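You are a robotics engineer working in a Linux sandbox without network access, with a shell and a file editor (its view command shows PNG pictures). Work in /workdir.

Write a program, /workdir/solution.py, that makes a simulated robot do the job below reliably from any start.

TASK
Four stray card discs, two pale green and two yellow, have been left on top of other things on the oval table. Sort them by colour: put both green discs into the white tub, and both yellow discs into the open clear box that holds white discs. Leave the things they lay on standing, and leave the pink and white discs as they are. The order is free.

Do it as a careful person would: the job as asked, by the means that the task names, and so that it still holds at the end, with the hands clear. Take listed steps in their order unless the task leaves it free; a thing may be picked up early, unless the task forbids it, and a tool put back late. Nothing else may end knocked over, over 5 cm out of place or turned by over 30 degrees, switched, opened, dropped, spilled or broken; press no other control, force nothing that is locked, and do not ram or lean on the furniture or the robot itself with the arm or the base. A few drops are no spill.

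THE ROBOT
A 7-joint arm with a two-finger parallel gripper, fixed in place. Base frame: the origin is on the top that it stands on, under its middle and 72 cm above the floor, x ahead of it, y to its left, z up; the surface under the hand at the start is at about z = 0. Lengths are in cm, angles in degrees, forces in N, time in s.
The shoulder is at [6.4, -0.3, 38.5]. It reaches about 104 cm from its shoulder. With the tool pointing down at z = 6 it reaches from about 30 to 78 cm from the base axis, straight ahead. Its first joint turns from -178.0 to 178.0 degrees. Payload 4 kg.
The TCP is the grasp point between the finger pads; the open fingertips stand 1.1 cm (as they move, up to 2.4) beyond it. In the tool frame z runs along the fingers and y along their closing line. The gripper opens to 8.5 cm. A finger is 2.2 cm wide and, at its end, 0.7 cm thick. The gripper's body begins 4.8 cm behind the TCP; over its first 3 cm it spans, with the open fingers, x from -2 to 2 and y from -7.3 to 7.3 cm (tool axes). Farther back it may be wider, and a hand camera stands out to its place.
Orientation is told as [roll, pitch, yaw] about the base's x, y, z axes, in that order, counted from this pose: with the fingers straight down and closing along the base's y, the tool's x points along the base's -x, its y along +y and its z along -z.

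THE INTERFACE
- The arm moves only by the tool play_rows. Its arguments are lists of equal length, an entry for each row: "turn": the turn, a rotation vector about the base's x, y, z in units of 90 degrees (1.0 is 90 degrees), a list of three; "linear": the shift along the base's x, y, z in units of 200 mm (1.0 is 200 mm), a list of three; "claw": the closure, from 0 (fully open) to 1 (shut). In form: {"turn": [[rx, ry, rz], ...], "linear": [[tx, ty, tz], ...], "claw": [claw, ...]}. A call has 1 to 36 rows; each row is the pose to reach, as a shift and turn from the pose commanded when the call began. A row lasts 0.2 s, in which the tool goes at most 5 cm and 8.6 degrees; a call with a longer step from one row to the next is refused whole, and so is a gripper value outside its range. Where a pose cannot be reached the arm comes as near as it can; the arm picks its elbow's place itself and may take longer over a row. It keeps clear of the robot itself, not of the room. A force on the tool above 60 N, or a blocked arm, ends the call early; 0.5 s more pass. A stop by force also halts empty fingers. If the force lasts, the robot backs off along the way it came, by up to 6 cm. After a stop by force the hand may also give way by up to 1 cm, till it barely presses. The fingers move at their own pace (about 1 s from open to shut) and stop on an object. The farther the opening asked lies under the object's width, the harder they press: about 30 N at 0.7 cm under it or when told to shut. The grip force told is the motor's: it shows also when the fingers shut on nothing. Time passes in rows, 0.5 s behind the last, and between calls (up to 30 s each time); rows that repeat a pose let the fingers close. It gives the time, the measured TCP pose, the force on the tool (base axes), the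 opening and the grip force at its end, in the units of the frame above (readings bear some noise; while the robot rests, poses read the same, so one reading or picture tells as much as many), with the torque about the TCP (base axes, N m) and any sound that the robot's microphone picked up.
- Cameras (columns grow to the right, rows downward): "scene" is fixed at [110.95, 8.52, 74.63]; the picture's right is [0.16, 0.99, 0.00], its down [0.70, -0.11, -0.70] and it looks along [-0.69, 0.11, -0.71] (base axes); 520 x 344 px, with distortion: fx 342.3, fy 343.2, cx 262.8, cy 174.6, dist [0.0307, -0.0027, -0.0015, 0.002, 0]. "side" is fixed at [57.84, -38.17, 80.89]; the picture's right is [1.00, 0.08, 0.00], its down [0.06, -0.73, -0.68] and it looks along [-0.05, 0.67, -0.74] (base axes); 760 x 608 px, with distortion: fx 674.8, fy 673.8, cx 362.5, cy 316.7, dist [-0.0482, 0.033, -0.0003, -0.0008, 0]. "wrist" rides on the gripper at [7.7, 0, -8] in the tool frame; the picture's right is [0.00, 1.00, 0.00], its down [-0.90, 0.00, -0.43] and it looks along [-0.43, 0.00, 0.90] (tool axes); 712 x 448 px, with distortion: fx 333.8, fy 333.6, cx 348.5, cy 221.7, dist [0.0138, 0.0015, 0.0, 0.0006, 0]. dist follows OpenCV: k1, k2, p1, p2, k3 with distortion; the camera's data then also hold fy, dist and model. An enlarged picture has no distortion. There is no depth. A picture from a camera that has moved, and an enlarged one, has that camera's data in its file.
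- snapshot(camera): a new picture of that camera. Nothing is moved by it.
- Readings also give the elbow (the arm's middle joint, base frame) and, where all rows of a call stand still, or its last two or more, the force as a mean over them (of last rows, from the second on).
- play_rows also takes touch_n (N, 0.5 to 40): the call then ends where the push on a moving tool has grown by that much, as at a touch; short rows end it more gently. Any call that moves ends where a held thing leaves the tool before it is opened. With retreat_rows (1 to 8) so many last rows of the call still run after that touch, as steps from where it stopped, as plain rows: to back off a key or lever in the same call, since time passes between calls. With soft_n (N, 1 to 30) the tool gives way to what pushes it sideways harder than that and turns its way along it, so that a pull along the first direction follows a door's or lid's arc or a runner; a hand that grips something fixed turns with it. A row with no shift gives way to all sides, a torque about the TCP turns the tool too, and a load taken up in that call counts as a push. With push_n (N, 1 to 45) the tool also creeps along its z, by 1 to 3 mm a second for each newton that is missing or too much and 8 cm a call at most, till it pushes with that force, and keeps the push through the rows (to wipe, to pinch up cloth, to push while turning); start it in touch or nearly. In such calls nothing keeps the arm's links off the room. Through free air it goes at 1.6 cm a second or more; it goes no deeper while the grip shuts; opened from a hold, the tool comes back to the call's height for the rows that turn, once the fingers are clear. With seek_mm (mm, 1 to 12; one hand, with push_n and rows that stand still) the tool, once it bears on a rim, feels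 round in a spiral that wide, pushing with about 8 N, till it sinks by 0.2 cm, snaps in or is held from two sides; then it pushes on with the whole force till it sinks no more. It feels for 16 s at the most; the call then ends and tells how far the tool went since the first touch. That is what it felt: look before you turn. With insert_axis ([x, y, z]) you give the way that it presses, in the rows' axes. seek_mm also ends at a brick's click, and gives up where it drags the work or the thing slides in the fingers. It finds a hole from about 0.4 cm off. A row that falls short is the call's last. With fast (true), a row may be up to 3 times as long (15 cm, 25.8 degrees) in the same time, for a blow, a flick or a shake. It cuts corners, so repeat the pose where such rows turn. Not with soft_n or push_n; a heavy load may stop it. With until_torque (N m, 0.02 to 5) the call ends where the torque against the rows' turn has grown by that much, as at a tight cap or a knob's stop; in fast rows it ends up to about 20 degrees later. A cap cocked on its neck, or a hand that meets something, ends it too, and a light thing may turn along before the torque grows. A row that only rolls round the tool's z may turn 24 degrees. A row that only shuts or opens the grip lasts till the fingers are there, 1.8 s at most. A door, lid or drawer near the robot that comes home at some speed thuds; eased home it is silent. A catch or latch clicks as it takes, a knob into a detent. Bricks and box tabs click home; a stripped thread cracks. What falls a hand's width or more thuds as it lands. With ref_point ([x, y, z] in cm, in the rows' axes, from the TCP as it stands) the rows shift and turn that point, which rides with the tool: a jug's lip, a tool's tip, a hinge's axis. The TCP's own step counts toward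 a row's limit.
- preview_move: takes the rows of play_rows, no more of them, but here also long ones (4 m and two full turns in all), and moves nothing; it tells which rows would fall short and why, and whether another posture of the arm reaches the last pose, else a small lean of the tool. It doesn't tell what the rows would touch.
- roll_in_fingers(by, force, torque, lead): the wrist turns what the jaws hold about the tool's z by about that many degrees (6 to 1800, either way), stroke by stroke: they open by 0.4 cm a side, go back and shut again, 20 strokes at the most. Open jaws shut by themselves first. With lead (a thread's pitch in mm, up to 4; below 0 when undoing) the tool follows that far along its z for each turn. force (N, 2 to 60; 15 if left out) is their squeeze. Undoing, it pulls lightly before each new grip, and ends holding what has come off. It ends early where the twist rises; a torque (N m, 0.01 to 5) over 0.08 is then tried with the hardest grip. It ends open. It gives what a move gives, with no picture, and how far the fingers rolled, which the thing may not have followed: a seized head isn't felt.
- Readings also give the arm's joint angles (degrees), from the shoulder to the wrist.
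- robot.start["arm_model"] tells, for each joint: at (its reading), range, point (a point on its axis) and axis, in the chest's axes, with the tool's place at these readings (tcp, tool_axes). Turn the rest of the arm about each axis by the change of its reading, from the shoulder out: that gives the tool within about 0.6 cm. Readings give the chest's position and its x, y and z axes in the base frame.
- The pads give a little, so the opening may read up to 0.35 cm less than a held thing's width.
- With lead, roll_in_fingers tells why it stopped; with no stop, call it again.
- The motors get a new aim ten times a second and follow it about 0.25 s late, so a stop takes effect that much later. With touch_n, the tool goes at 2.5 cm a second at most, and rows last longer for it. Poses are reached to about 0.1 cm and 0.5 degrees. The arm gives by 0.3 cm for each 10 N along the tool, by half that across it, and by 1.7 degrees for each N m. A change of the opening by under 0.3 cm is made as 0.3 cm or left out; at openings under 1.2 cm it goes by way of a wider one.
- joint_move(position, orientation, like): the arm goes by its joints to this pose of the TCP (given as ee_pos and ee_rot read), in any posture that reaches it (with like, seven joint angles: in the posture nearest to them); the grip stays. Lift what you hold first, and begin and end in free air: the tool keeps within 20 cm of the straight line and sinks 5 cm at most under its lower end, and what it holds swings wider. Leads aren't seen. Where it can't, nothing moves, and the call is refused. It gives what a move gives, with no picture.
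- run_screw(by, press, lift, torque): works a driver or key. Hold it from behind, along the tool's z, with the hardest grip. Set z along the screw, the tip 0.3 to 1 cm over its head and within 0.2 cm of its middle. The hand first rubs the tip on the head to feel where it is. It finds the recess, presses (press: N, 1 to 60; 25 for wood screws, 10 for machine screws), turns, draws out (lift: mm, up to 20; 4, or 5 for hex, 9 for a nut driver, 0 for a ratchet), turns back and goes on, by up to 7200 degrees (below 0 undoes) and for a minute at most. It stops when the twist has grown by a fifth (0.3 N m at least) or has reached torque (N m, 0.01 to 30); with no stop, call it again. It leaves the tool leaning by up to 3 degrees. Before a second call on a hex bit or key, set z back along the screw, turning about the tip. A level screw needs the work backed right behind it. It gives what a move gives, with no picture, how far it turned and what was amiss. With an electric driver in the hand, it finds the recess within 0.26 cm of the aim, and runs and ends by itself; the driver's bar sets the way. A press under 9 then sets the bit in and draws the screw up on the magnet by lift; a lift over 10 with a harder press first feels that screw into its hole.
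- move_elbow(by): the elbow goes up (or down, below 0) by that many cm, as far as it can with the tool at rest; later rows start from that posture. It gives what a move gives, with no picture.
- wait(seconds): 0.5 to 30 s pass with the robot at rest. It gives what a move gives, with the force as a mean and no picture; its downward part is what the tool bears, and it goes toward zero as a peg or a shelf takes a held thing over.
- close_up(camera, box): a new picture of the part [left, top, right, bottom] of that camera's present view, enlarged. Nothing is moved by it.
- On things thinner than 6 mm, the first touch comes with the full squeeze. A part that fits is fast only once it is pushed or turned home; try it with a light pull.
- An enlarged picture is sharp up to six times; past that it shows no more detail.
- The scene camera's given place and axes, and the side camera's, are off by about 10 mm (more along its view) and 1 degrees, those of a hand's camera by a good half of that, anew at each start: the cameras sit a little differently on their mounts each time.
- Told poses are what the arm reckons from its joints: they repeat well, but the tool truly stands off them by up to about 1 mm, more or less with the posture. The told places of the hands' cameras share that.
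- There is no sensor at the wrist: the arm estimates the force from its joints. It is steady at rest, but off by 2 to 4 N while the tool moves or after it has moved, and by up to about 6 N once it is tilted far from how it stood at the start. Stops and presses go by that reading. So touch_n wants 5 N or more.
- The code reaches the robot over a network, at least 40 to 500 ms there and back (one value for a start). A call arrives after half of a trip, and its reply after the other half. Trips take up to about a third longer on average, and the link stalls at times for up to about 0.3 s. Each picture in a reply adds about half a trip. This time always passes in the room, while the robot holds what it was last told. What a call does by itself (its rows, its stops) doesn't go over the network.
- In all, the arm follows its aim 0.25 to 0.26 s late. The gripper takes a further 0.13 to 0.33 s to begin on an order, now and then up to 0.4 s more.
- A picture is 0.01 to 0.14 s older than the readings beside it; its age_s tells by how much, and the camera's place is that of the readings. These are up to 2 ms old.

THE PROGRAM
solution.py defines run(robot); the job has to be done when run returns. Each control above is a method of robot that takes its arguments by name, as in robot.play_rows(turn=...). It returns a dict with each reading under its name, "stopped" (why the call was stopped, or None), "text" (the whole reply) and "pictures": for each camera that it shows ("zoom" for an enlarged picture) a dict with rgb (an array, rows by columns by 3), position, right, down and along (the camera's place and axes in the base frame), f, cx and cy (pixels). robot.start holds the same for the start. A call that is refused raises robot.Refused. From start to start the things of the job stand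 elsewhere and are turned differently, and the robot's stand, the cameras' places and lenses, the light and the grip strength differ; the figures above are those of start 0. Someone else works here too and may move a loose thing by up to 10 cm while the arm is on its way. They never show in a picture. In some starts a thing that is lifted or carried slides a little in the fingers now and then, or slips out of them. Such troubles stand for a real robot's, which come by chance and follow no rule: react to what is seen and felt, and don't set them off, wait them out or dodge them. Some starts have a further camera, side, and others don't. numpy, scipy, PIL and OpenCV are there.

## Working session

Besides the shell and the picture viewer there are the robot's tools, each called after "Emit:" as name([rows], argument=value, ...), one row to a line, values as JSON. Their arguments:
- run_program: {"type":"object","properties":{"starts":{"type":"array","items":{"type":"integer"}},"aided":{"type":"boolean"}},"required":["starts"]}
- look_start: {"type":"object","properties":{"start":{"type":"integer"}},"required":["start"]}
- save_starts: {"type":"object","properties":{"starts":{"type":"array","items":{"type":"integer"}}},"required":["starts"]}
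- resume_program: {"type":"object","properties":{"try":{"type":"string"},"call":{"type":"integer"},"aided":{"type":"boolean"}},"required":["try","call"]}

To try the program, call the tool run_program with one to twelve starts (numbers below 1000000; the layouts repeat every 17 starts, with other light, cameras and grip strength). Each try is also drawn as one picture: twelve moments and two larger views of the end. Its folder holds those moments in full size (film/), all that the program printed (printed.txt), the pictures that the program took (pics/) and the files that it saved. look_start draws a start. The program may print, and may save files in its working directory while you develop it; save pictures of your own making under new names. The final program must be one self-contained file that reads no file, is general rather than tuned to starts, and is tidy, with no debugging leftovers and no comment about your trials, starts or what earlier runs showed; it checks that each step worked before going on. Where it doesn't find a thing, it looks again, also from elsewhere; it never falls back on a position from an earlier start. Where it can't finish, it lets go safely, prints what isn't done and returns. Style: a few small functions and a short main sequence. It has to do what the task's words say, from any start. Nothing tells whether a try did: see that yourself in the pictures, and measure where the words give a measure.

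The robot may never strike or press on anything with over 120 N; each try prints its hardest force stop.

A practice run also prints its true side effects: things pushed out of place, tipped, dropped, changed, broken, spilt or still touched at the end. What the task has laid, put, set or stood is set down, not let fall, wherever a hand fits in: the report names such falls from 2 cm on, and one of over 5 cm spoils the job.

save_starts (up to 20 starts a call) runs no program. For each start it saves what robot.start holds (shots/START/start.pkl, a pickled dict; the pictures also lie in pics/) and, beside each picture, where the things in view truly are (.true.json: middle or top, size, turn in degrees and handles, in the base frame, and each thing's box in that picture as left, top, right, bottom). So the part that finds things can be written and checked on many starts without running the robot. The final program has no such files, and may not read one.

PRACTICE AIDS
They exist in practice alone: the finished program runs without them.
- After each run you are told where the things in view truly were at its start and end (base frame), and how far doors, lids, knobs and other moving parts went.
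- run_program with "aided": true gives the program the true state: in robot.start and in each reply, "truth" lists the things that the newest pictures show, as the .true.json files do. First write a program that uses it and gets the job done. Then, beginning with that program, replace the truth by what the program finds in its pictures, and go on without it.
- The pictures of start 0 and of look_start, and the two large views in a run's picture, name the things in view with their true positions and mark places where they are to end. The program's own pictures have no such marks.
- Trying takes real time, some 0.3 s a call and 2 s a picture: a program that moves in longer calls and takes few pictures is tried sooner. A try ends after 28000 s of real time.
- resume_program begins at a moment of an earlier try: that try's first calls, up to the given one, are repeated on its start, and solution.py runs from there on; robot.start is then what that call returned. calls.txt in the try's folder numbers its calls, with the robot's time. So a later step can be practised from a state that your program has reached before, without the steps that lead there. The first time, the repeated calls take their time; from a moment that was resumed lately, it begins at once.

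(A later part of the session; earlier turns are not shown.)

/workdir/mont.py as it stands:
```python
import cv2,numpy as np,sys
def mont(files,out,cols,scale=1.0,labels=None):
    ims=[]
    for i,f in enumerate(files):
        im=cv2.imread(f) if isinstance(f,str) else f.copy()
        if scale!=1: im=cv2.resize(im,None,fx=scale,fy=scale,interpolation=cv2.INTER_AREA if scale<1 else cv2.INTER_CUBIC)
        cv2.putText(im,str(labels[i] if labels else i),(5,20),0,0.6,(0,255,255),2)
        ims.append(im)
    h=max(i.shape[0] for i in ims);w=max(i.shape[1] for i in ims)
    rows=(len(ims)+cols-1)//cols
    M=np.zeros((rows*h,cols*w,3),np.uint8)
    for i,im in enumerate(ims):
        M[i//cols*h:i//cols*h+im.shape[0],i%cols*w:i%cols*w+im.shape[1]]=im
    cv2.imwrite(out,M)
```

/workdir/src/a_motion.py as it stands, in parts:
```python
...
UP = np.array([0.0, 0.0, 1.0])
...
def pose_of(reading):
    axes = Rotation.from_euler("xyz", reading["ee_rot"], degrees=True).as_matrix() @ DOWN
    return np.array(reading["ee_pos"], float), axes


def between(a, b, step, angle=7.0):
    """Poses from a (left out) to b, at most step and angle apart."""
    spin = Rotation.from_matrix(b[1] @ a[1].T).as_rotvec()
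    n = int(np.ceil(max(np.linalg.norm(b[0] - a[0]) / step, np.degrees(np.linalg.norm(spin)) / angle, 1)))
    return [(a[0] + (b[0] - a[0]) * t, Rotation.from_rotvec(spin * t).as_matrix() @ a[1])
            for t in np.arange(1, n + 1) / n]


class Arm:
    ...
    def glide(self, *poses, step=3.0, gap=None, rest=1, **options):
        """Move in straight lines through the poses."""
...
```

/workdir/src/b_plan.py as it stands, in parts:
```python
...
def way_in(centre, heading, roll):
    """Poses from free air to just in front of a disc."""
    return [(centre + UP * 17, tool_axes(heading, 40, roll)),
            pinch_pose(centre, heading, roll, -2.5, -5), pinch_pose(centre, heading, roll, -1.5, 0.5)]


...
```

Emit:
run_program(starts=[0,2,3,4,5,6,7,8,9,10,11,12], aided=true)

```text
start 0: the program ran to its end; ended at 204 s after 132 calls; force stops 0; side effects: none; picture: runs/008_start0/film.png
truly, at the start (base frame, cm): card disc middle [79.2, 22.7, 6.3], turned -45.0 degrees; purple-seal clip box middle [60.3, -1.3, 3.4], turned -39.0 degrees; card disc middle [68.2, 28.0, 7.1], turned -45.0 degrees; card disc middle [59.7, 35.7, 6.7], turned -45.0 degrees; storage tub middle [33.3, 44.6, 5.8], turned -32.0 degrees; card disc middle [56.9, 47.8, 9.8], turned -45.0 degrees; glue stick cap middle [56.9, 47.8, 8.3], turned -45.0 degrees; card disc middle [32.8, 41.4, 0.4], turned 134.0 degrees; card disc middle [38.4, 29.4, 0.1], turned -43.0 degrees; card disc middle [42.4, 31.3, 0.2], turned -109.0 degrees; card disc middle [31.5, 28.3, 0.1], turned -118.0 degrees; card disc middle [36.8, 23.8, 0.3], turned 13.0 degrees; card disc middle [41.3, 23.6, 0.6], turned -29.0 degrees; card disc middle [43.9, 25.5, 0.2], turned 115.0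 degrees; card disc middle [33.7, 49.5, 0.4], turned 140.0 degrees; card disc middle [41.0, 22.0, 0.5], turned 176.0 degrees
truly, at the end (base frame, cm): card disc middle [61.3, -1.9, 1.2], turned -112.0 degrees; purple-seal clip box middle [60.3, -1.3, 3.4], turned -39.0 degrees; card disc middle [61.4, -1.9, 1.4], turned -109.0 degrees; card disc middle [35.0, 46.8, 0.5], turned -56.0 degrees; storage tub middle [33.3, 44.6, 5.8], turned -32.0 degrees; card disc middle [34.6, 46.9, 0.7], turned 139.0 degrees; card disc middle [33.7, 49.5, 0.4], turned 140.0 degrees; card disc middle [32.8, 41.4, 0.4], turned 134.0 degrees; glue stick cap middle [56.9, 47.8, 8.3], turned -45.0 degrees; card disc middle [31.5, 28.3, 0.1], turned -118.0 degrees; card disc middle [38.4, 29.4, 0.1], turned -43.0 degrees; card disc middle [42.4, 31.3, 0.2], turned -109.0 degrees; glue stick middle [56.9, 47.8, 4.5], turned -45.0 degrees; card disc middle [36.8, 23.8, 0.3], turned 13.0 degrees; card disc middle [31.1, 22.5, 0.3], turned 55.0 degrees; card disc middle [43.9, 25.5, 0.2], turned 115.0 degrees
truly, parts that move: dial turns from 0 (shut) to 355 (open) degrees: 0 at the start, 0 to 0 on the way, 0 at the end; purple lid one-dot clip turns from 90 (shut) to 0 (open) degrees: -4 at the start, -4 to -4 on the way, -4 at the end; purple lid two-dot clip turns from 90 (shut) to 0 (open) degrees: -5 at the start, -5 to -5 on the way, -5 at the end; purple lid four-dot clip turns from 90 (shut) to 0 (open) degrees: 6 at the start, 6 to 6 on the way, 6 at the end; purple lid three-dot clip turns from 90 (shut) to 0 (open) degrees: 12 at the start, 12 to 12 on the way, 12 at the end

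start 2: the program ran to its end; ended at 239 s after 132 calls; force stops 0; side effects: none; picture: runs/008_start2/film.png
truly, at the start (base frame, cm): card disc middle [75.7, 19.1, 6.3], turned -45.0 degrees; purple-seal clip box middle [56.7, -4.8, 3.4], turned -39.0 degrees; card disc middle [64.7, 24.4, 7.1], turned -45.0 degrees; card disc middle [56.2, 32.2, 6.7], turned -45.0 degrees; storage tub middle [29.8, 41.1, 5.8], turned -32.0 degrees; card disc middle [53.4, 44.2, 9.8], turned -45.0 degrees; card disc middle [58.9, -5.9, 1.1], turned -150.0 degrees; card disc middle [58.9, -6.0, 0.9], turned 30.0 degrees; card disc middle [58.8, -5.9, 0.8], turned -35.0 degrees; purple lid three-dot clip middle [63.7, -1.7, 0.6], turned to 12.0 degrees (shut 90.0, open 0.0); card disc middle [53.2, 8.2, 0.2], turned 63.0 degrees; card disc middle [51.0, 7.8, 0.1], turned 36.0 degrees; card disc middle [57.8, 11.4, 0.2], turned -90.0 degrees; card disc middle [44.4, 9.5, 0.7], turned -178.0 degrees; card disc middle [44.9, 9.6, 0.6], turned -75.0 degrees; purple lid two-dot clip middle [67.1, 9.1, 0.9], turned to -5.0 degrees (shut 90.0, open 0.0)
truly, at the end (base frame, cm): card disc middle [57.8, -5.3, 1.2], turned -112.0 degrees; purple-seal clip box middle [56.7, -4.8, 3.4], turned -39.0 degrees; card disc middle [57.8, -5.5, 1.4], turned -115.0 degrees; card disc middle [31.6, 43.7, 0.5], turned -69.0 degrees; storage tub middle [29.8, 41.1, 5.8], turned -32.0 degrees; card disc middle [31.2, 43.4, 0.7], turned 140.0 degrees; card disc middle [30.1, 46.0, 0.4], turned 140.0 degrees; card disc middle [29.3, 37.8, 0.4], turned 134.0 degrees; glue stick cap middle [53.4, 44.2, 8.3], turned -45.0 degrees; card disc middle [27.9, 24.7, 0.1],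 turned -118.0 degrees; card disc middle [34.8, 25.8, 0.1], turned -43.0 degrees; card disc middle [38.9, 27.7, 0.2], turned -109.0 degrees; glue stick middle [53.4, 44.2, 4.5], turned -45.0 degrees; card disc middle [33.3, 20.2, 0.3], turned 13.0 degrees; card disc middle [27.5, 18.9, 0.3], turned 55.0 degrees; card disc middle [40.3, 21.9, 0.2], turned 115.0 degrees
truly, parts that move: purple lid three-dot clip turns from 90 (shut) to 0 (open) degrees: 12 at the start, 12 to 12 on the way, 12 at the end; purple lid two-dot clip turns from 90 (shut) to 0 (open) degrees: -5 at the start, -5 to -5 on the way, -5 at the end; dial turns from 0 (shut) to 355 (open) degrees: 0 at the start, 0 to 0 on the way, 0 at the end; purple lid one-dot clip turns from 90 (shut) to 0 (open) degrees: -4 at the start, -4 to -4 on the way, -4 at the end; purple lid four-dot clip turns from 90 (shut) to 0 (open) degrees: 6 at the start, 6 to 6 on the way, 6 at the end

start 3: the program ran to its end; ended at 199 s after 132 calls; force stops 0; side effects: none; picture: runs/008_start3/film.png
truly, at the start (base frame, cm): card disc middle [79.2, 22.7, 6.3], turned -45.0 degrees; purple-seal clip box middle [60.3, -1.3, 3.4], turned -39.0 degrees; card disc middle [68.2, 28.0, 7.1], turned -45.0 degrees; card disc middle [59.7, 35.7, 6.7], turned -45.0 degrees; storage tub middle [33.3, 44.6, 5.8], turned -32.0 degrees; card disc middle [56.9, 47.8, 9.8], turned -45.0 degrees; card disc middle [46.1, 13.9, 0.7], turned 123.0 degrees; card disc middle [43.1, 12.2, 0.5], turned 140.0 degrees; card disc middle [47.9, 13.0, 0.7], turned -178.0 degrees; card disc middle [44.9, 16.7, 0.3], turned -49.0 degrees; card disc middle [44.0, 19.8, 0.5], turned 33.0 degrees; card disc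 middle [48.4, 13.1, 0.6], turned -75.0 degrees; card disc middle [40.6, 17.4, 0.2], turned 179.0 degrees; card disc middle [40.3, 12.9, 0.2], turned -120.0 degrees; card disc middle [36.5, 17.7, 0.6], turned -32.0 degrees; card disc middle [41.0, 22.0, 0.5], turned 176.0 degrees
truly, at the end (base frame, cm): card disc middle [61.1, -2.0, 1.2], turned -112.0 degrees; purple-seal clip box middle [60.3, -1.3, 3.4], turned -39.0 degrees; card disc middle [61.6, -2.0, 1.4], turned -112.0 degrees; card disc middle [34.9, 46.5, 0.5], turned -56.0 degrees; storage tub middle [33.3, 44.6, 5.8], turned -32.0 degrees; card disc middle [34.5, 46.9, 0.7], turned 140.0 degrees; card disc middle [33.7, 49.5, 0.4], turned 140.0 degrees; card disc middle [32.8, 41.4, 0.4], turned 134.0 degrees; glue stick cap middle [56.9, 47.8, 8.3], turned -45.0 degrees; card disc middle [31.5, 28.3, 0.1], turned -118.0 degrees; card disc middle [38.4, 29.4, 0.1], turned -43.0 degrees; card disc middle [42.4, 31.3, 0.2], turned -109.0 degrees; glue stick middle [56.9, 47.8, 4.5], turned -45.0 degrees; card disc middle [36.8, 23.8, 0.3], turned 13.0 degrees; card disc middle [31.1, 22.5, 0.3], turned 55.0 degrees; card disc middle [43.9, 25.5, 0.2], turned 115.0 degrees
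truly, parts that move: dial turns from 0 (shut) to 355 (open) degrees: 0 at the start, 0 to 0 on the way, 0 at the end; purple lid one-dot clip turns from 90 (shut) to 0 (open) degrees: -4 at the start, -4 to -4 on the way, -4 at the end; purple lid two-dot clip turns from 90 (shut) to 0 (open) degrees: -5 at the start, -5 to -5 on the way, -5 at the end; purple lid four-dot clip turns from 90 (shut) to 0 (open) degrees: 6 at the start, 6 to 6 on the way, 6 at the end; purple lid three-dot clip turns from 90 (shut) to 0 (open) degrees: 12 at the start, 12 to 12 on the way, 12 at the end

start 4: the program ran to its end; ended at 225 s after 122 calls; force stops 0; side effects: none; picture: runs/008_start4/film.png
truly, at the start (base frame, cm): card disc middle [72.1, 22.7, 6.3], turned -45.0 degrees; purple-seal clip box middle [53.2, -1.3, 3.4], turned -39.0 degrees; card disc middle [61.2, 28.0, 7.1], turned -45.0 degrees; card disc middle [52.7, 35.7, 6.7], turned -45.0 degrees; storage tub middle [26.2, 44.6, 5.8], turned -32.0 degrees; card disc middle [49.8, 47.7, 9.8], turned -45.0 degrees; card disc middle [25.8, 41.4, 0.4], turned 134.0 degrees; card disc middle [26.6, 49.5, 0.4], turned 140.0 degrees
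truly, at the end (base frame, cm): card disc middle [54.1, -2.1, 1.2], turned -112.0 degrees; purple-seal clip box middle [53.2, -1.3, 3.4], turned -39.0 degrees; card disc middle [54.6, -2.1, 1.4], turned -122.0 degrees; card disc middle [28.0, 47.0, 0.5], turned -71.0 degrees; storage tub middle [26.2, 44.6, 5.8], turned -32.0 degrees; card disc middle [50.3, 48.7, 9.8], turned -47.0 degrees; glue stick cap middle [49.8, 47.7, 8.3], turned -45.0 degrees; glue stick middle [49.8, 47.7, 4.5], turned -45.0 degrees; flask cup middle [53.1, 36.1, 3.3], turned -45.0 degrees; ball of twine middle [61.3, 28.1, 3.5], turned -45.0 degrees; card disc middle [35.3, 31.3, 0.2], turned -109.0 degrees; card disc middle [26.6, 49.5, 0.4], turned 140.0 degrees; card disc middle [48.8, 23.7, 0.3], turned -126.0 degrees; card disc middle [25.8, 41.4, 0.4], turned 134.0 degrees; card disc middle [36.8, 25.5, 0.2], turned 115.0 degrees; card disc middle [45.0, 22.4, 0.2], turned -82.0 degrees
truly, parts that move: dial turns from 0 (shut) to 355 (open) degrees: 0 at the start, 0 to 0 on the way, 0 at the end; purple lid one-dot clip turns from 90 (shut) to 0 (open) degrees: -4 at the start, -4 to -4 on the way, -4 at the end; purple lid two-dot clip turns from 90 (shut) to 0 (open) degrees: -5 at the start, -5 to -5 on the way, -5 at the end; purple lid four-dot clip turns from 90 (shut) to 0 (open) degrees: 6 at the start, 6 to 6 on the way, 6 at the end; purple lid three-dot clip turns from 90 (shut) to 0 (open) degrees: 12 at the start, 12 to 12 on the way, 12 at the end
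TROUBLE the fingers hold no disc 222.3

start 5: the program ran to its end; ended at 195 s after 132 calls; force stops 0; side effects: none; picture: runs/008_start5/film.png
truly, at the start (base frame, cm): card disc middle [75.7, 19.1, 6.3], turned -45.0 degrees; purple-seal clip box middle [56.7, -4.9, 3.4], turned -39.0 degrees; card disc middle [64.7, 24.4, 7.1], turned -45.0 degrees; card disc middle [56.2, 32.2, 6.7], turned -45.0 degrees; storage tub middle [29.8, 41.1, 5.8], turned -32.0 degrees; card disc middle [53.4, 44.2, 9.8], turned -45.0 degrees; card disc middle [37.8, 20.1, 0.6], turned -29.0 degrees; card disc middle [33.3, 20.2, 0.3], turned 13.0 degrees; card disc middle [34.8, 25.8, 0.1], turned -43.0 degrees; card disc middle [37.4, 18.4, 0.5], turned 176.0 degrees; card disc middle [38.9, 27.7, 0.2], turned -109.0 degrees; card disc middle [40.3, 21.9, 0.2], turned 115.0 degrees; card disc middle [27.9, 24.7, 0.1], turned -118.0 degrees; card disc middle [27.5, 18.9, 0.3], turned 55.0 degrees; card disc middle [33.0, 14.2, 0.6], turned -32.0 degrees; card disc middle [40.5, 16.3, 0.5], turned 33.0 degrees
truly, at the end (base frame, cm): card disc middle [57.6, -5.4, 1.2], turned -110.0 degrees; purple-seal clip box middle [56.7, -4.8, 3.4], turned -39.0 degrees; card disc middle [57.8, -5.5, 1.4], turned -117.0 degrees; card disc middle [31.5, 43.8, 0.5], turned -72.0 degrees; storage tub middle [29.8, 41.1, 5.8], turned -32.0 degrees; card disc middle [31.2, 43.4, 0.7], turned 139.0 degrees; card disc middle [30.2, 46.0, 0.4], turned 140.0 degrees; card disc middle [29.3, 37.8, 0.4], turned 134.0 degrees; glue stick cap middle [53.4, 44.2, 8.3], turned -45.0 degrees; card disc middle [27.9, 24.7, 0.1], turned -118.0 degrees; card disc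 middle [34.8, 25.8, 0.1], turned -43.0 degrees; card disc middle [38.9, 27.7, 0.2], turned -109.0 degrees; glue stick middle [53.4, 44.2, 4.5], turned -45.0 degrees; card disc middle [33.3, 20.2, 0.3], turned 13.0 degrees; card disc middle [27.5, 18.9, 0.3], turned 55.0 degrees; card disc middle [40.3, 21.9, 0.2], turned 115.0 degrees
truly, parts that move: dial turns from 0 (shut) to 355 (open) degrees: 0 at the start, 0 to 0 on the way, 0 at the end; purple lid one-dot clip turns from 90 (shut) to 0 (open) degrees: -4 at the start, -4 to -4 on the way, -4 at the end; purple lid two-dot clip turns from 90 (shut) to 0 (open) degrees: -5 at the start, -5 to -5 on the way, -5 at the end; purple lid four-dot clip turns from 90 (shut) to 0 (open) degrees: 6 at the start, 6 to 6 on the way, 6 at the end; purple lid three-dot clip turns from 90 (shut) to 0 (open) degrees: 12 at the start, 12 to 12 on the way, 12 at the end

start 6: the program ran to its end; ended at 195 s after 132 calls; force stops 0; side effects: none; picture: runs/008_start6/film.png
truly, at the start (base frame, cm): card disc middle [79.2, 22.7, 6.3], turned -45.0 degrees; purple-seal clip box middle [60.3, -1.3, 3.4], turned -39.0 degrees; card disc middle [68.2, 28.0, 7.1], turned -45.0 degrees; card disc middle [59.7, 35.7, 6.7], turned -45.0 degrees; storage tub middle [33.3, 44.6, 5.8], turned -32.0 degrees; card disc middle [56.9, 47.8, 9.8], turned -45.0 degrees; card disc middle [52.1, 22.4, 0.2], turned -82.0 degrees; card disc middle [44.0, 19.8, 0.5], turned 33.0 degrees; flask cup middle [60.1, 36.1, 3.3], turned -45.0 degrees; card disc middle [43.9, 25.5, 0.2], turned 115.0 degrees; card disc middle [41.3, 23.6, 0.6], turned -29.0 degrees; card disc middle [50.0, 17.7, 0.3], turned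 47.0 degrees; card disc middle [55.8, 23.7, 0.3], turned -126.0 degrees; card disc middle [41.0, 22.0, 0.5], turned 176.0 degrees; card disc middle [52.8, 19.1, 0.1], turned -180.0 degrees; card disc middle [44.9, 16.7, 0.3], turned -49.0 degrees
truly, at the end (base frame, cm): card disc middle [61.3, -1.9, 1.2], turned -111.0 degrees; purple-seal clip box middle [60.3, -1.3, 3.4], turned -39.0 degrees; card disc middle [61.4, -1.9, 1.4], turned -109.0 degrees; card disc middle [35.1, 46.8, 0.5], turned -54.0 degrees; storage tub middle [33.3, 44.6, 5.8], turned -32.0 degrees; card disc middle [34.5, 46.9, 0.7], turned 140.0 degrees; card disc middle [33.7, 49.5, 0.4], turned 140.0 degrees; card disc middle [32.8, 41.4, 0.4], turned 134.0 degrees; glue stick cap middle [56.9, 47.8, 8.3], turned -45.0 degrees; card disc middle [31.5, 28.3, 0.1], turned -118.0 degrees; card disc middle [38.4, 29.4, 0.1], turned -43.0 degrees; card disc middle [42.4, 31.3, 0.2], turned -109.0 degrees; glue stick middle [56.9, 47.8, 4.5], turned -45.0 degrees; card disc middle [36.8, 23.8, 0.3], turned 13.0 degrees; card disc middle [31.1, 22.5, 0.3], turned 55.0 degrees; card disc middle [43.9, 25.5, 0.2], turned 115.0 degrees
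truly, parts that move: dial turns from 0 (shut) to 355 (open) degrees: 0 at the start, 0 to 0 on the way, 0 at the end; purple lid one-dot clip turns from 90 (shut) to 0 (open) degrees: -4 at the start, -4 to -4 on the way, -4 at the end; purple lid two-dot clip turns from 90 (shut) to 0 (open) degrees: -5 at the start, -5 to -5 on the way, -5 at the end; purple lid four-dot clip turns from 90 (shut) to 0 (open) degrees: 6 at the start, 6 to 6 on the way, 6 at the end; purple lid three-dot clip turns from 90 (shut) to 0 (open) degrees: 12 at the start, 12 to 12 on the way, 12 at the end

start 7: the program ran to its end; ended at 265 s after 132 calls; force stops 0; side effects: none; picture: runs/008_start7/film.png
truly, at the start (base frame, cm): card disc middle [72.1, 22.6, 6.3], turned -45.0 degrees; purple-seal clip box middle [53.2, -1.3, 3.4], turned -39.0 degrees; card disc middle [61.2, 27.9, 7.1], turned -45.0 degrees; card disc middle [52.7, 35.7, 6.7], turned -45.0 degrees; storage tub middle [26.3, 44.6, 5.8], turned -32.0 degrees; card disc middle [49.9, 47.7, 9.8], turned -45.0 degrees; card disc middle [49.7, 11.7, 0.2], turned 63.0 degrees; card disc middle [47.4, 11.3, 0.1], turned 36.0 degrees; card disc middle [40.8, 13.0, 0.7], turned -178.0 degrees; card disc middle [41.4, 13.1, 0.6], turned -75.0 degrees; card disc middle [54.3, 14.9, 0.2], turned -90.0 degrees; card disc middle [42.9, 17.7, 0.3], turned 47.0 degrees; card disc middle [39.0, 13.9, 0.7], turned 123.0 degrees; card disc middle [45.7, 19.1, 0.1], turned -180.0 degrees; card disc middle [45.0, 22.4, 0.2], turned -82.0 degrees; card disc middle [48.8, 23.7, 0.3], turned -126.0 degrees
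truly, at the end (base frame, cm): card disc middle [54.2, -2.1, 1.2], turned -112.0 degrees; purple-seal clip box middle [53.2, -1.3, 3.4], turned -39.0 degrees; card disc middle [54.5, -2.0, 1.4], turned -123.0 degrees; card disc middle [28.2, 47.0, 0.5], turned -70.0 degrees; storage tub middle [26.3, 44.6, 5.8], turned -32.0 degrees; card disc middle [27.9, 47.2, 0.7], turned 127.0 degrees; card disc middle [26.7, 49.6, 0.4], turned 140.0 degrees; card disc middle [25.8, 41.4, 0.4], turned 134.0 degrees; glue stick cap middle [49.8, 47.7, 8.3], turned -45.0 degrees; card disc middle [24.4, 28.2, 0.1], turned -118.0 degrees; card disc middle [31.3, 29.4, 0.1], turned -43.0 degrees; card disc middle [35.4, 31.3, 0.2], turned -109.0 degrees; glue stick middle [49.8, 47.7, 4.5], turned -45.0 degrees; card disc middle [29.8, 23.8, 0.3], turned 13.0 degrees; card disc middle [24.0, 22.5, 0.3], turned 55.0 degrees; card disc middle [36.8, 25.5, 0.2], turned 115.0 degrees
truly, parts that move: dial turns from 0 (shut) to 355 (open) degrees: 0 at the start, 0 to 0 on the way, 0 at the end; purple lid one-dot clip turns from 90 (shut) to 0 (open) degrees: -4 at the start, -4 to -4 on the way, -4 at the end; purple lid two-dot clip turns from 90 (shut) to 0 (open) degrees: -5 at the start, -5 to -5 on the way, -5 at the end; purple lid four-dot clip turns from 90 (shut) to 0 (open) degrees: 6 at the start, 6 to 6 on the way, 6 at the end; purple lid three-dot clip turns from 90 (shut) to 0 (open) degrees: 12 at the start, 12 to 12 on the way, 12 at the end

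start 8: the program ran to its end; ended at 203 s after 121 calls; force stops 0; side effects: green disc was dropped, not set down; card disc was let fall 8 cm into its place; picture: runs/008_start8/film.png
truly, at the start (base frame, cm): card disc middle [75.7, 19.1, 6.3], turned -45.0 degrees; purple-seal clip box middle [56.7, -4.9, 3.4], turned -39.0 degrees; card disc middle [64.7, 24.4, 7.1], turned -45.0 degrees; card disc middle [56.2, 32.2, 6.7], turned -45.0 degrees; storage tub middle [29.8, 41.1, 5.8], turned -32.0 degrees; card disc middle [53.4, 44.2, 9.8], turned -45.0 degrees; glue stick cap middle [53.4, 44.2, 8.3], turned -45.0 degrees; card disc middle [29.3, 37.8, 0.4], turned 134.0 degrees; card disc middle [34.8, 25.8, 0.1], turned -43.0 degrees; card disc middle [38.9, 27.7, 0.2], turned -109.0 degrees; card disc middle [27.9, 24.7, 0.1], turned -118.0 degrees; card disc middle [33.3, 20.2, 0.3], turned 13.0 degrees; card disc middle [37.8, 20.1, 0.6], turned -29.0 degrees; card disc middle [30.2, 46.0, 0.4], turned 140.0 degrees; card disc middle [40.3, 21.9, 0.2], turned 115.0 degrees; card disc middle [27.5, 18.9, 0.3], turned 55.0 degrees
truly, at the end (base frame, cm): card disc middle [57.9, -5.7, 1.2], turned -111.0 degrees; purple-seal clip box middle [56.7, -4.8, 3.4], turned -39.0 degrees; card disc middle [57.8, -5.6, 1.4], turned -117.0 degrees; card disc middle [57.6, 33.3, 6.7], turned -31.0 degrees; storage tub middle [29.8, 41.1, 5.8], turned -32.0 degrees; card disc middle [31.5, 43.2, 0.5], turned 141.0 degrees; card disc middle [30.2, 46.0, 0.4], turned 140.0 degrees; card disc middle [29.3, 37.8, 0.4], turned 134.0 degrees; glue stick cap middle [53.4, 44.2, 8.3], turned -45.0 degrees; card disc middle [34.8, 25.8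, 0.1], turned -43.0 degrees; card disc middle [27.9, 24.7, 0.1], turned -118.0 degrees; card disc middle [38.9, 27.7, 0.2], turned -109.0 degrees; glue stick middle [53.4, 44.2, 4.5], turned -45.0 degrees; card disc middle [33.3, 20.2, 0.3], turned 13.0 degrees; card disc middle [27.5, 18.9, 0.3], turned 55.0 degrees; card disc middle [40.3, 21.9, 0.2], turned 115.0 degrees
truly, parts that move: dial turns from 0 (shut) to 355 (open) degrees: 0 at the start, 0 to 0 on the way, 0 at the end; purple lid one-dot clip turns from 90 (shut) to 0 (open) degrees: -4 at the start, -4 to -4 on the way, -4 at the end; purple lid two-dot clip turns from 90 (shut) to 0 (open) degrees: -5 at the start, -5 to -5 on the way, -5 at the end; purple lid four-dot clip turns from 90 (shut) to 0 (open) degrees: 6 at the start, 6 to 6 on the way, 6 at the end; purple lid three-dot clip turns from 90 (shut) to 0 (open) degrees: 12 at the start, 12 to 12 on the way, 12 at the end
TROUBLE the arm stopped short (stopped in row 9: the held thing left the tool; the commanded pose is now the measured one) 145.5

start 9: the program ran to its end; ended at 224 s after 132 calls; force stops 0; side effects: none; picture: runs/008_start9/film.png
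truly, at the start (base frame, cm): card disc middle [79.2, 22.6, 6.3], turned -45.0 degrees; purple-seal clip box middle [60.3, -1.3, 3.4], turned -39.0 degrees; card disc middle [68.2, 27.9, 7.1], turned -45.0 degrees; card disc middle [59.8, 35.7, 6.7], turned -45.0 degrees; storage tub middle [33.3, 44.6, 5.8], turned -32.0 degrees; card disc middle [56.9, 47.7, 9.8], turned -45.0 degrees; card disc middle [32.9, 41.4, 0.4], turned 134.0 degrees
truly, at the end (base frame, cm): card disc middle [61.4, -2.0, 1.2], turned -110.0 degrees; purple-seal clip box middle [60.3, -1.3, 3.4], turned -39.0 degrees; card disc middle [61.6, -2.0, 1.4], turned -109.0 degrees; card disc middle [35.0, 46.9, 0.5], turned -57.0 degrees; storage tub middle [33.3, 44.6, 5.8], turned -32.0 degrees; card disc middle [34.6, 46.9, 0.7], turned 138.0 degrees; card disc middle [33.7, 49.6, 0.4], turned 140.0 degrees; card disc middle [32.9, 41.4, 0.4], turned 134.0 degrees; glue stick cap middle [56.9, 47.7, 8.3], turned -45.0 degrees; card disc middle [31.5, 28.2, 0.1], turned -118.0 degrees; card disc middle [38.4, 29.4, 0.1], turned -43.0 degrees; card disc middle [42.4, 31.3, 0.2], turned -109.0 degrees; glue stick middle [56.9, 47.7, 4.5], turned -45.0 degrees; card disc middle [36.8, 23.8, 0.3], turned 13.0 degrees; card disc middle [31.1, 22.5, 0.3], turned 55.0 degrees; card disc middle [43.9, 25.5, 0.2], turned 115.0 degrees
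truly, parts that move: dial turns from 0 (shut) to 355 (open) degrees: 0 at the start, 0 to 0 on the way, 0 at the end; purple lid one-dot clip turns from 90 (shut) to 0 (open) degrees: -4 at the start, -4 to -4 on the way, -4 at the end; purple lid two-dot clip turns from 90 (shut) to 0 (open) degrees: -5 at the start, -5 to -5 on the way, -5 at the end; purple lid four-dot clip turns from 90 (shut) to 0 (open) degrees: 6 at the start, 6 to 6 on the way, 6 at the end; purple lid three-dot clip turns from 90 (shut) to 0 (open) degrees: 12 at the start, 12 to 12 on the way, 12 at the end

start 10: the program ran to its end; ended at 181 s after 122 calls; force stops 0; side effects: none; picture: runs/008_start10/film.png
truly, at the start (base frame, cm): card disc middle [72.1, 22.7, 6.3], turned -45.0 degrees; purple-seal clip box middle [53.2, -1.3, 3.4], turned -39.0 degrees; card disc middle [61.2, 28.0, 7.1], turned -45.0 degrees; card disc middle [52.7, 35.7, 6.7], turned -45.0 degrees; storage tub middle [26.2, 44.6, 5.8], turned -32.0 degrees; card disc middle [49.8, 47.7, 9.8], turned -45.0 degrees; card disc middle [35.3, 31.3, 0.2], turned -109.0 degrees; card disc middle [31.3, 29.4, 0.1], turned -43.0 degrees; card disc middle [34.2, 23.6, 0.6], turned -29.0 degrees; card disc middle [25.8, 41.4, 0.4], turned 134.0 degrees; card disc middle [24.4, 28.2, 0.1], turned -118.0 degrees; card disc middle [29.8, 23.8, 0.3], turned 13.0 degrees; card disc middle [36.8, 25.5, 0.2], turned 115.0 degrees; card disc middle [33.9, 22.0, 0.5], turned 176.0 degrees; card disc middle [24.0, 22.5, 0.3], turned 55.0 degrees; card disc middle [37.0, 19.8, 0.5], turned 33.0 degrees
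truly, at the end (base frame, cm): card disc middle [54.0, -2.0, 1.2], turned -112.0 degrees; purple-seal clip box middle [53.2, -1.3, 3.4], turned -39.0 degrees; card disc middle [54.5, -2.1, 1.4], turned -123.0 degrees; card disc middle [27.9, 47.1, 0.5], turned -72.0 degrees; storage tub middle [26.2, 44.6, 5.8], turned -32.0 degrees; card disc middle [50.1, 48.3, 9.8], turned -46.0 degrees; glue stick cap middle [49.8, 47.7, 8.3], turned -45.0 degrees; glue stick middle [49.8, 47.7, 4.5], turned -45.0 degrees; flask cup middle [53.0, 36.1, 3.3], turned -45.0 degrees; ball of twine middle [61.3, 28.1, 3.5], turned -44.0 degrees; card disc middle [35.3, 31.3, 0.2], turned -109.0 degrees; card disc middle [26.6, 49.5, 0.4], turned 140.0 degrees; card disc middle [48.8, 23.7, 0.3], turned -126.0 degrees; card disc middle [45.0, 22.4, 0.2], turned -82.0 degrees; card disc middle [36.8, 25.5, 0.2], turned 115.0 degrees; card disc middle [31.3, 29.4, 0.1], turned -43.0 degrees
truly, parts that move: dial turns from 0 (shut) to 355 (open) degrees: 0 at the start, 0 to 0 on the way, 0 at the end; purple lid one-dot clip turns from 90 (shut) to 0 (open) degrees: -4 at the start, -4 to -4 on the way, -4 at the end; purple lid two-dot clip turns from 90 (shut) to 0 (open) degrees: -5 at the start, -5 to -5 on the way, -5 at the end; purple lid four-dot clip turns from 90 (shut) to 0 (open) degrees: 6 at the start, 6 to 6 on the way, 6 at the end; purple lid three-dot clip turns from 90 (shut) to 0 (open) degrees: 12 at the start, 12 to 12 on the way, 12 at the end
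TROUBLE the fingers hold no disc 179.2

start 11: the program ran to its end; ended at 258 s after 132 calls; force stops 0; side effects: none; picture: runs/008_start11/film.png
truly, at the start (base frame, cm): card disc middle [75.7, 19.1, 6.3], turned -45.0 degrees; purple-seal clip box middle [56.7, -4.8, 3.4], turned -39.0 degrees; card disc middle [64.7, 24.4, 7.1], turned -45.0 degrees; card disc middle [56.2, 32.2, 6.7], turned -45.0 degrees; storage tub middle [29.8, 41.1, 5.8], turned -32.0 degrees; card disc middle [53.4, 44.2, 9.8], turned -45.0 degrees; card disc middle [58.9, -5.9, 1.1], turned -150.0 degrees; card disc middle [58.9, -6.0, 0.9], turned 30.0 degrees; purple lid three-dot clip middle [63.7, -1.7, 0.6], turned to 12.0 degrees (shut 90.0, open 0.0); card disc middle [51.0, 7.8, 0.1], turned 36.0 degrees; card disc middle [53.2, 8.2, 0.2], turned 63.0 degrees; card disc middle [37.9, 3.6, 0.1], turned 137.0 degrees; card disc middle [44.4, 9.5, 0.7], turned -178.0 degrees; card disc middle [44.9, 9.6, 0.6], turned -75.0 degrees; purple lid four-dot clip middle [74.9, -1.3, 0.7], turned to 6.0 degrees (shut 90.0, open 0.0); card disc middle [34.3, 3.5, 0.3], turned -47.0 degrees
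truly, at the end (base frame, cm): card disc middle [57.9, -5.4, 1.2], turned -111.0 degrees; purple-seal clip box middle [56.7, -4.8, 3.4], turned -39.0 degrees; card disc middle [57.7, -5.5, 1.4], turned -118.0 degrees; card disc middle [31.6, 43.9, 0.5], turned -70.0 degrees; storage tub middle [29.8, 41.1, 5.8], turned -32.0 degrees; card disc middle [31.3, 43.5, 0.7], turned 139.0 degrees; card disc middle [30.2, 46.1, 0.4], turned 140.0 degrees; card disc middle [29.3, 37.8, 0.4], turned 134.0 degrees; glue stick cap middle [53.4, 44.2, 8.3], turned -45.0 degrees; card disc middle [27.9, 24.7, 0.1], turned -118.0 degrees; card disc middle [34.8, 25.8, 0.1], turned -43.0 degrees; card disc middle [38.9, 27.7, 0.2], turned -109.0 degrees; glue stick middle [53.4, 44.2, 4.5], turned -45.0 degrees; card disc middle [33.3, 20.2, 0.3], turned 13.0 degrees; card disc middle [27.5, 18.9, 0.3], turned 55.0 degrees; card disc middle [40.3, 21.9, 0.2], turned 115.0 degrees
truly, parts that move: purple lid three-dot clip turns from 90 (shut) to 0 (open) degrees: 12 at the start, 12 to 12 on the way, 12 at the end; purple lid four-dot clip turns from 90 (shut) to 0 (open) degrees: 6 at the start, 6 to 6 on the way, 6 at the end; dial turns from 0 (shut) to 355 (open) degrees: 0 at the start, 0 to 0 on the way, 0 at the end; purple lid one-dot clip turns from 90 (shut) to 0 (open) degrees: -4 at the start, -4 to -4 on the way, -4 at the end; purple lid two-dot clip turns from 90 (shut) to 0 (open) degrees: -5 at the start, -5 to -5 on the way, -5 at the end

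start 12: the program ran to its end; ended at 193 s after 121 calls; force stops 0; side effects: yellow disc was dropped, not set down; card disc was let fall 10 cm into its place; picture: runs/008_start12/film.png
truly, at the start (base frame, cm): card disc middle [72.1, 22.6, 6.3], turned -45.0 degrees; purple-seal clip box middle [53.2, -1.3, 3.4], turned -39.0 degrees; card disc middle [61.2, 27.9, 7.1], turned -45.0 degrees; card disc middle [52.7, 35.7, 6.7], turned -45.0 degrees; storage tub middle [26.3, 44.6, 5.8], turned -32.0 degrees; card disc middle [49.9, 47.7, 9.8], turned -45.0 degrees; glue stick cap middle [49.9, 47.7, 8.3], turned -45.0 degrees; card disc middle [35.4, 31.3, 0.2], turned -109.0 degrees; card disc middle [31.3, 29.4, 0.1], turned -43.0 degrees; card disc middle [25.8, 41.4, 0.4], turned 134.0 degrees; card disc middle [24.4, 28.2, 0.1], turned -118.0 degrees; card disc middle [34.2, 23.6, 0.6], turned -29.0 degrees; card disc middle [29.8, 23.8, 0.3], turned 13.0 degrees; card disc middle [36.8, 25.5, 0.2], turned 115.0 degrees; card disc middle [33.9, 22.0, 0.5], turned 176.0 degrees; card disc middle [24.0, 22.5, 0.3], turned 55.0 degrees
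truly, at the end (base frame, cm): card disc middle [54.3, -2.1, 1.3], turned -112.0 degrees; purple-seal clip box middle [53.2, -1.3, 3.4], turned -39.0 degrees; card disc middle [55.7, 23.9, 0.1], turned -47.0 degrees; card disc middle [28.0, 47.0, 0.5], turned -71.0 degrees; storage tub middle [26.3, 44.6, 5.8], turned -32.0 degrees; card disc middle [27.5, 47.1, 0.7], turned 126.0 degrees; card disc middle [26.6, 49.5, 0.4], turned 140.0 degrees; card disc middle [25.8, 41.4, 0.4], turned 134.0 degrees; glue stick cap middle [49.9, 47.7, 8.3], turned -45.0 degrees; card disc middle [24.4, 28.2, 0.1], turned -118.0 degrees; card disc middle [31.3, 29.4, 0.1], turned -43.0 degrees; card disc middle [35.4, 31.3, 0.2], turned -109.0 degrees; glue stick middle [49.9, 47.7, 4.5], turned -45.0 degrees; card disc middle [29.8, 23.8, 0.3], turned 13.0 degrees; card disc middle [24.0, 22.5, 0.3], turned 55.0 degrees; card disc middle [36.8, 25.4, 0.2], turned 115.0 degrees
truly, parts that move: dial turns from 0 (shut) to 355 (open) degrees: 0 at the start, 0 to 0 on the way, 0 at the end; purple lid one-dot clip turns from 90 (shut) to 0 (open) degrees: -4 at the start, -4 to -4 on the way, -4 at the end; purple lid two-dot clip turns from 90 (shut) to 0 (open) degrees: -5 at the start, -5 to -5 on the way, -5 at the end; purple lid four-dot clip turns from 90 (shut) to 0 (open) degrees: 6 at the start, 6 to 6 on the way, 6 at the end; purple lid three-dot clip turns from 90 (shut) to 0 (open) degrees: 12 at the start, 12 to 12 on the way, 12 at the end
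TROUBLE the arm stopped short (stopped in row 6: the held thing left the tool; the commanded pose is now the measured one) 97.0
```

```bash
cd /workdir; for s in 4 10; do echo == $s; grep -B14 -A0 TROUBLE runs/008_start$s/log.txt | cut -c1-170; done; for s in 8 12; do echo == $s; grep -B12 -A13 TROUBLE runs/008_start$s/log.txt | cut -c1-170 | grep -v chest; done; for s in 0 2 3 4 5 6 7 8 9 10 11 12; do echo $s; grep -E 'PEEK (in|in2|shut) ' runs/008_start$s/log.txt | tail -3 | tr '\n' ' '; done
```

```text
== 4
  t200.1 [45.44 40.91 16.42] [ 0.    0.04 -0.03] [-4.5, -1.0, -0.8] 2.61 [ 13.  77. -24. 130.  30. -88. -57.] 
  t202.3 [45.93 41.76 10.91] [-0.04  0.05 -0.04] [-3.8, -0.7, 0.3] 2.61 [ 15.  85. -21. 123.  32. -89. -57.] 
  t205.1 [47.09 43.42 11.18] [ 0.01 -0.02  0.03] [-3.6, -0.8, -0.1] 2.61 [ 16.  84. -23. 120.  30. -86. -58.] 
PEEK in [([49.8, 47.7, 9.8], 0)]
  t208.2 [47.09 43.41 11.17] [ 0.01 -0.03  0.02] [-3.6, -0.7, 0.5] 0.15 [ 16.  84. -23. 120.  30. -86. -58.] 
  t209.9 [46.63 42.75 11.14] [-0.02 -0.01 -0.01] [-3.7, 0.2, 0.6] 0.12 [ 15.  84. -22. 122.  31. -87. -58.] 
  t212.2 [46.64 42.76 11.13] [-0.01 -0.   -0.02] [-3.8, -0.1, -0.3] 2.61 [ 15.  84. -22. 122.  31. -87. -58.] 
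  t214.1 [47.05 43.41 11.02] [-0.    0.02 -0.01] [-3.5, -0.5, -0.9] 2.61 [ 15.  84. -23. 120.  30. -86. -58.] 
PEEK in2 [([50.3, 48.7, 9.8], 0)]
  t217.1 [47.05 43.4  11.01] [-0.    0.01 -0.02] [-3.6, -0.5, -1.0] 0.0 [ 15.  84. -23. 120.  30. -86. -58.] 
PEEK shut [([50.3, 48.7, 9.8], 0)]
  t219.2 [47.06 43.39 13.06] [ 0.01 -0.    0.03] [-3.1, 0.7, -0.9] 0.0 [ 15.  81. -24. 122.  29. -85. -58.] 
  t222.3 [49.79 47.73 26.9 ] [-0.01  0.03  0.04] [-2.7, -1.2, -1.4] 0.0 [ 24.  38. -25. 110.  -2. -14. -69.] 
PEEK up [([50.3, 48.7, 9.8], 0)]
TROUBLE the fingers hold no disc time: 222.3
== 10
  t162.5 [45.44 40.88 16.47] [0.   0.01 0.02] [-1.6, -0.1, -1.9] 2.59 [ 13.  77. -24. 130.  29. -88. -57.] 
  t164.0 [45.91 41.72 10.88] [-0.07  0.01 -0.07] [0.9, 0.7, -1.0] 2.59 [ 15.  85. -21. 123.  32. -89. -57.] 
  t166.1 [47.08 43.45 11.15] [ 0.    0.01 -0.  ] [0.0, -0.3, -0.9] 2.59 [ 16.  84. -23. 121.  30. -86. -58.] 
PEEK in [([49.8, 47.7, 9.8], 0)]
  t168.4 [47.08 43.44 11.14] [ 0.    0.   -0.01] [0.1, -0.1, -0.3] 0.15 [ 16.  84. -23. 121.  30. -86. -58.] 
  t169.7 [46.63 42.78 11.13] [-0.02  0.02 -0.02] [-1.8, 1.1, 0.7] 0.11 [ 15.  84. -23. 122.  31. -87. -57.] 
  t171.5 [46.63 42.78 11.14] [-0.02  0.02 -0.01] [-1.9, 0.8, -0.3] 2.59 [ 15.  84. -23. 122.  31. -87. -57.] 
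  t173.1 [47.04 43.4  11.08] [-0.01  0.01  0.05] [-1.4, 1.6, -1.4] 2.59 [ 15.  84. -23. 120.  30. -86. -58.] 
PEEK in2 [([50.1, 48.3, 9.8], 0)]
  t175.1 [47.05 43.39 11.08] [-0.   -0.    0.05] [-1.3, 1.6, -1.5] 0.0 [ 15.  84. -23. 120.  30. -86. -58.] 
PEEK shut [([50.1, 48.3, 9.8], 0)]
  t176.4 [46.99 43.39 13.01] [-0.06 -0.   -0.02] [-0.5, 0.3, -0.2] 0.0 [ 15.  81. -24. 123.  29. -85. -58.] 
  t179.2 [49.84 47.72 26.88] [0.04 0.02 0.02] [-0.1, 0.9, -2.8] 0.0 [ 24.  38. -25. 110.  -2. -14. -68.] 
PEEK up [([50.1, 48.3, 9.8], 0)]
TROUBLE the fingers hold no disc time: 179.2
== 8
  t128.8 [51.88 26.6   7.82] [-0.01  0.05 -0.03] [0.7, -0.3, -0.2] 2.6 [-11.  88. -16. 121.  53. -81. 123.] 
  t131.2 [53.14 28.19  8.05] [ 0.01  0.01 -0.  ] [0.6, -1.2, -1.9] 2.6 [ -9.  88. -18. 119.  51. -79. 122.] 
PEEK in [([56.3, 32.2, 6.7], 0)]
  t133.8 [53.13 28.19  8.06] [-0.    0.01  0.01] [0.8, -1.2, -1.1] 0.16 [ -9.  88. -18. 119.  51. -79. 122.] 
  t135.3 [52.57 27.51  8.02] [-0.08 -0.03 -0.03] [1.2, 0.3, 0.1] 0.16 [-10.  88. -17. 120.  52. -80. 123.] 
  t137.4 [52.62 27.52  8.03] [-0.03 -0.02 -0.02] [0.7, -0.5, -0.5] 2.6 [-10.  88. -17. 120.  52. -80. 123.] 
  t139.1 [53.14 28.12  7.96] [ 0.04 -0.02  0.03] [-0.2, -1.1, 0.1] 2.55 [ -9.  88. -18. 119.  51. -79. 122.] 
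PEEK in2 [([56.1, 31.9, 6.7], 0)]
  t141.7 [53.14 28.12  7.97] [ 0.04 -0.02  0.04] [0.2, -0.8, 0.7] 0.16 [ -9.  88. -18. 119.  51. -80. 122.] 
PEEK shut [([56.2, 32.0, 7.2], 8)]
  t143.3 [53.05 28.13  9.94] [-0.05 -0.01  0.01] [1.2, -1.1, -3.0] 0.16 [ -9.  85. -18. 122.  50. -79. 122.] 
  t145.5 [54.83 30.51 20.91] [-1.37 -1.69 -2.85] [0.9, -1.5, -3.0] 0.0 [ -1.  48. -24. 126.  30. -40. 103.] stopped in row 9: the held thing left the tool; the commanded 
TROUBLE the arm stopped short (stopped in row 9: the held thing left the tool; the commanded pose is now the measured one) time: 145.5
ee_pos: [54.83, 30.51, 20.91]
ee_rot: [57.6, -0.1, -37.3]
contact_force: [0.9, -1.5, -3.0]
ft_torque: [0.34, -0.19, 0.24]
finger_gap: 0.0
grip_force: 35.1
joint angles: [-1.3, 47.9, -24.3, 125.8, 29.8, -40.4, 103.2]
elbow: [37.01, -1.3, 66.9]
joints allow a turn about the tool's z of: [360.0, -170.0]
stopped in row 9: the held thing left the tool; the commanded pose is now the measured one
  t147.3 [54.91 30.52 28.97] [0.08 0.01 0.06] [-0.2, 0.2, -2.0] 0.0 [ -7.  36. -32. 124.  35. -28.  93.] 
== 12
  t81.8 [55.5  23.69  8.22] [-0.01  0.05 -0.03] [1.2, -1.7, 4.1] 2.59 [ -3.  89. -15. 124.  34. -97. 122.] 
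  t84.0 [57.11 24.9   8.46] [-0.04  0.03  0.01] [-0.1, -1.3, 3.5] 2.59 [ -2.  88. -16. 122.  32. -94. 120.] 
PEEK in [([61.2, 28.0, 7.1], 0)]
  t86.6 [57.1  24.89  8.44] [-0.05  0.02 -0.01] [0.1, -1.2, 3.4] 0.16 [ -2.  88. -16. 122.  32. -94. 120.] 
  t88.0 [56.52 24.44  8.47] [0.01 0.05 0.02] [2.2, 0.4, 3.1] 0.16 [ -2.  88. -16. 123.  33. -95. 120.] 
  t89.8 [56.52 24.44  8.47] [0.01 0.05 0.02] [2.3, 0.4, 2.8] 2.59 [ -2.  88. -16. 123.  33. -95. 120.] 
  t91.5 [57.12 24.87  8.32] [ 0.01  0.03 -0.01] [-0.2, -2.3, 2.5] 2.59 [ -2.  88. -16. 122.  32. -94. 120.] 
PEEK in2 [([60.8, 27.7, 7.1], 0)]
  t93.7 [57.11 24.86  8.31] [-0.    0.02 -0.02] [-0.1, -2.1, 2.3] 0.13 [ -2.  88. -16. 122.  32. -94. 120.] 
PEEK shut [([60.8, 27.7, 7.4], 11)]
  t95.2 [57.08 24.87 10.31] [-0.03  0.03 -0.02] [0.7, -0.5, 2.2] 0.13 [ -2.  85. -17. 124.  31. -94. 120.] 
  t97.0 [57.1  24.85 17.51] [-4.1  -3.05 -6.65] [0.7, 0.3, 3.5] 0.0 [ -2.  64. -21. 133.  18. -74. 115.] stopped in row 6: the held thing left the tool; the commanded pos
TROUBLE the arm stopped short (stopped in row 6: the held thing left the tool; the commanded pose is now the measured one) time: 97.0
ee_pos: [57.1, 24.85, 17.51]
ee_rot: [68.4, -0.1, -53.1]
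contact_force: [0.7, 0.3, 3.5]
ft_torque: [-0.33, 0.67, -0.18]
finger_gap: 0.0
grip_force: 22.7
joint angles: [-1.8, 63.6, -21.4, 132.9, 18.3, -74.5, 114.7]
elbow: [43.62, -1.81, 57.42]
joints allow a turn about the tool's z of: [360.0, -200.0]
stopped in row 6: the held thing left the tool; the commanded pose is now the measured one
  t98.6 [57.11 24.82 25.55] [ 0.01 -0.03  0.04] [0.8, -0.4, 1.6] 0.0 [ -4.  49. -25. 136.  15. -64. 110.] 
0
PEEK in [([56.9, 47.8, 9.8], 0)] PEEK in2 [([56.7, 47.1, 9.8], 0)] PEEK shut [([56.7, 47.2, 10.2], 11)] 2
PEEK in [([53.4, 44.2, 9.8], 0)] PEEK in2 [([53.0, 43.5, 9.8], 0)] PEEK shut [([53.0, 43.7, 10.3], 10)] 3
PEEK in [([56.9, 47.8, 9.8], 0)] PEEK in2 [([56.6, 47.1, 9.8], 0)] PEEK shut [([56.7, 47.2, 10.2], 11)] 4
PEEK in [([49.8, 47.7, 9.8], 0)] PEEK in2 [([50.3, 48.7, 9.8], 0)] PEEK shut [([50.3, 48.7, 9.8], 0)] 5
PEEK in [([53.4, 44.2, 9.8], 0)] PEEK in2 [([53.1, 43.6, 9.8], 0)] PEEK shut [([53.2, 43.7, 10.1], 11)] 6
PEEK in [([56.9, 47.8, 9.8], 0)] PEEK in2 [([56.6, 47.1, 9.8], 0)] PEEK shut [([56.6, 47.2, 10.2], 10)] 7
PEEK in [([49.9, 47.7, 9.8], 0)] PEEK in2 [([49.8, 47.7, 9.8], 0)] PEEK shut [([49.9, 47.7, 10.0], 11)] 8
PEEK in [([53.4, 44.2, 9.8], 0)] PEEK in2 [([53.0, 43.5, 9.8], 0)] PEEK shut [([53.1, 43.6, 10.2], 10)] 9
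PEEK in [([56.9, 47.7, 9.8], 0)] PEEK in2 [([56.7, 47.1, 9.8], 0)] PEEK shut [([56.7, 47.2, 10.2], 11)] 10
PEEK in [([49.8, 47.7, 9.8], 0)] PEEK in2 [([50.1, 48.3, 9.8], 0)] PEEK shut [([50.1, 48.3, 9.8], 0)] 11
PEEK in [([53.4, 44.2, 9.8], 0)] PEEK in2 [([53.1, 43.5, 9.8], 0)] PEEK shut [([53.1, 43.6, 10.2], 11)] 12
PEEK in [([49.9, 47.7, 9.8], 0)] PEEK in2 [([49.4, 47.2, 9.8], 0)] PEEK shut [([49.5, 47.3, 10.2], 11)] 
```

```bash
cd /workdir; grep -n -E ' (9[3-9]\.[0-9]) s' runs/008_start12/calls.txt; ls runs/008_start4/pics | grep wrist.png | tail -7 | tr '\n' ' '; python3 -c "
from mont import *
import glob
def c(f): return cv2.resize(cv2.rotate(cv2.imread(f)[130:400,240:460],cv2.ROTATE_90_CLOCKWISE),None,fx=1.7,fy=1.7,interpolation=cv2.INTER_CUBIC)
a=sorted(glob.glob('runs/008_start4/pics/*wrist.png'))[-5:-1]
b=sorted(glob.glob('runs/008_start10/pics/*wrist.png'))[-5:-1]
mont([c(f) for f in a+b],'m1.png',4)"
cat > src/c_exp.py <<'E'
def run(robot):
    class A(Arm):
        def __init__(s, robot):
            s.robot, s.reading = robot, robot.start
            s.pose, s.gap = pose_of(robot.start), 0
    arm = A(robot)
    p0, R0 = arm.pose
    centre = np.array([61.2, 27.9, 7.16]); heading = np.degrees(np.arctan2(R0[1, 2], R0[0, 2]))
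    way = [(p0 + UP * 2, R0)] + way_in(centre, heading, 90)[1::-1]
    poses = [p for a, b in zip([arm.pose] + way, way) for p in between(a, b, 2)]
    def show():
        r = robot.snapshot(camera="wrist"); p, R = pose_of(arm.reading)
        print(arm.reading["time"], p, arm.reading["finger_gap"], arm.reading["grip_force"], [(np.array(t["centre"]) - p) @ R for t in r["truth"] if t["name"] == "card disc" and np.linalg.norm(np.array(t["centre"]) - p) < 7.5])
    show()
    try:
        for p in poses:
            arm.glide(p, rest=0); show()
        for i in range(6):
            arm.glide((arm.pose[0] + [0, -3, 0], arm.pose[1])); show()
    except Trouble as e:
        print(e); show()
E
cat src/a_motion.py src/b_plan.py src/c_aided.py src/c_exp.py > solution.py
```

```text
56:56 93.7 s play_rows
57:57 93.8 s snapshot
58:58 95.2 s play_rows
59:59 97.0 s play_rows
60:60 97.1 s snapshot
61:61 98.6 s play_rows
128_wrist.png 133_wrist.png 135_wrist.png 137_wrist.png 143_wrist.png 145_wrist.png 149_wrist.png 
```

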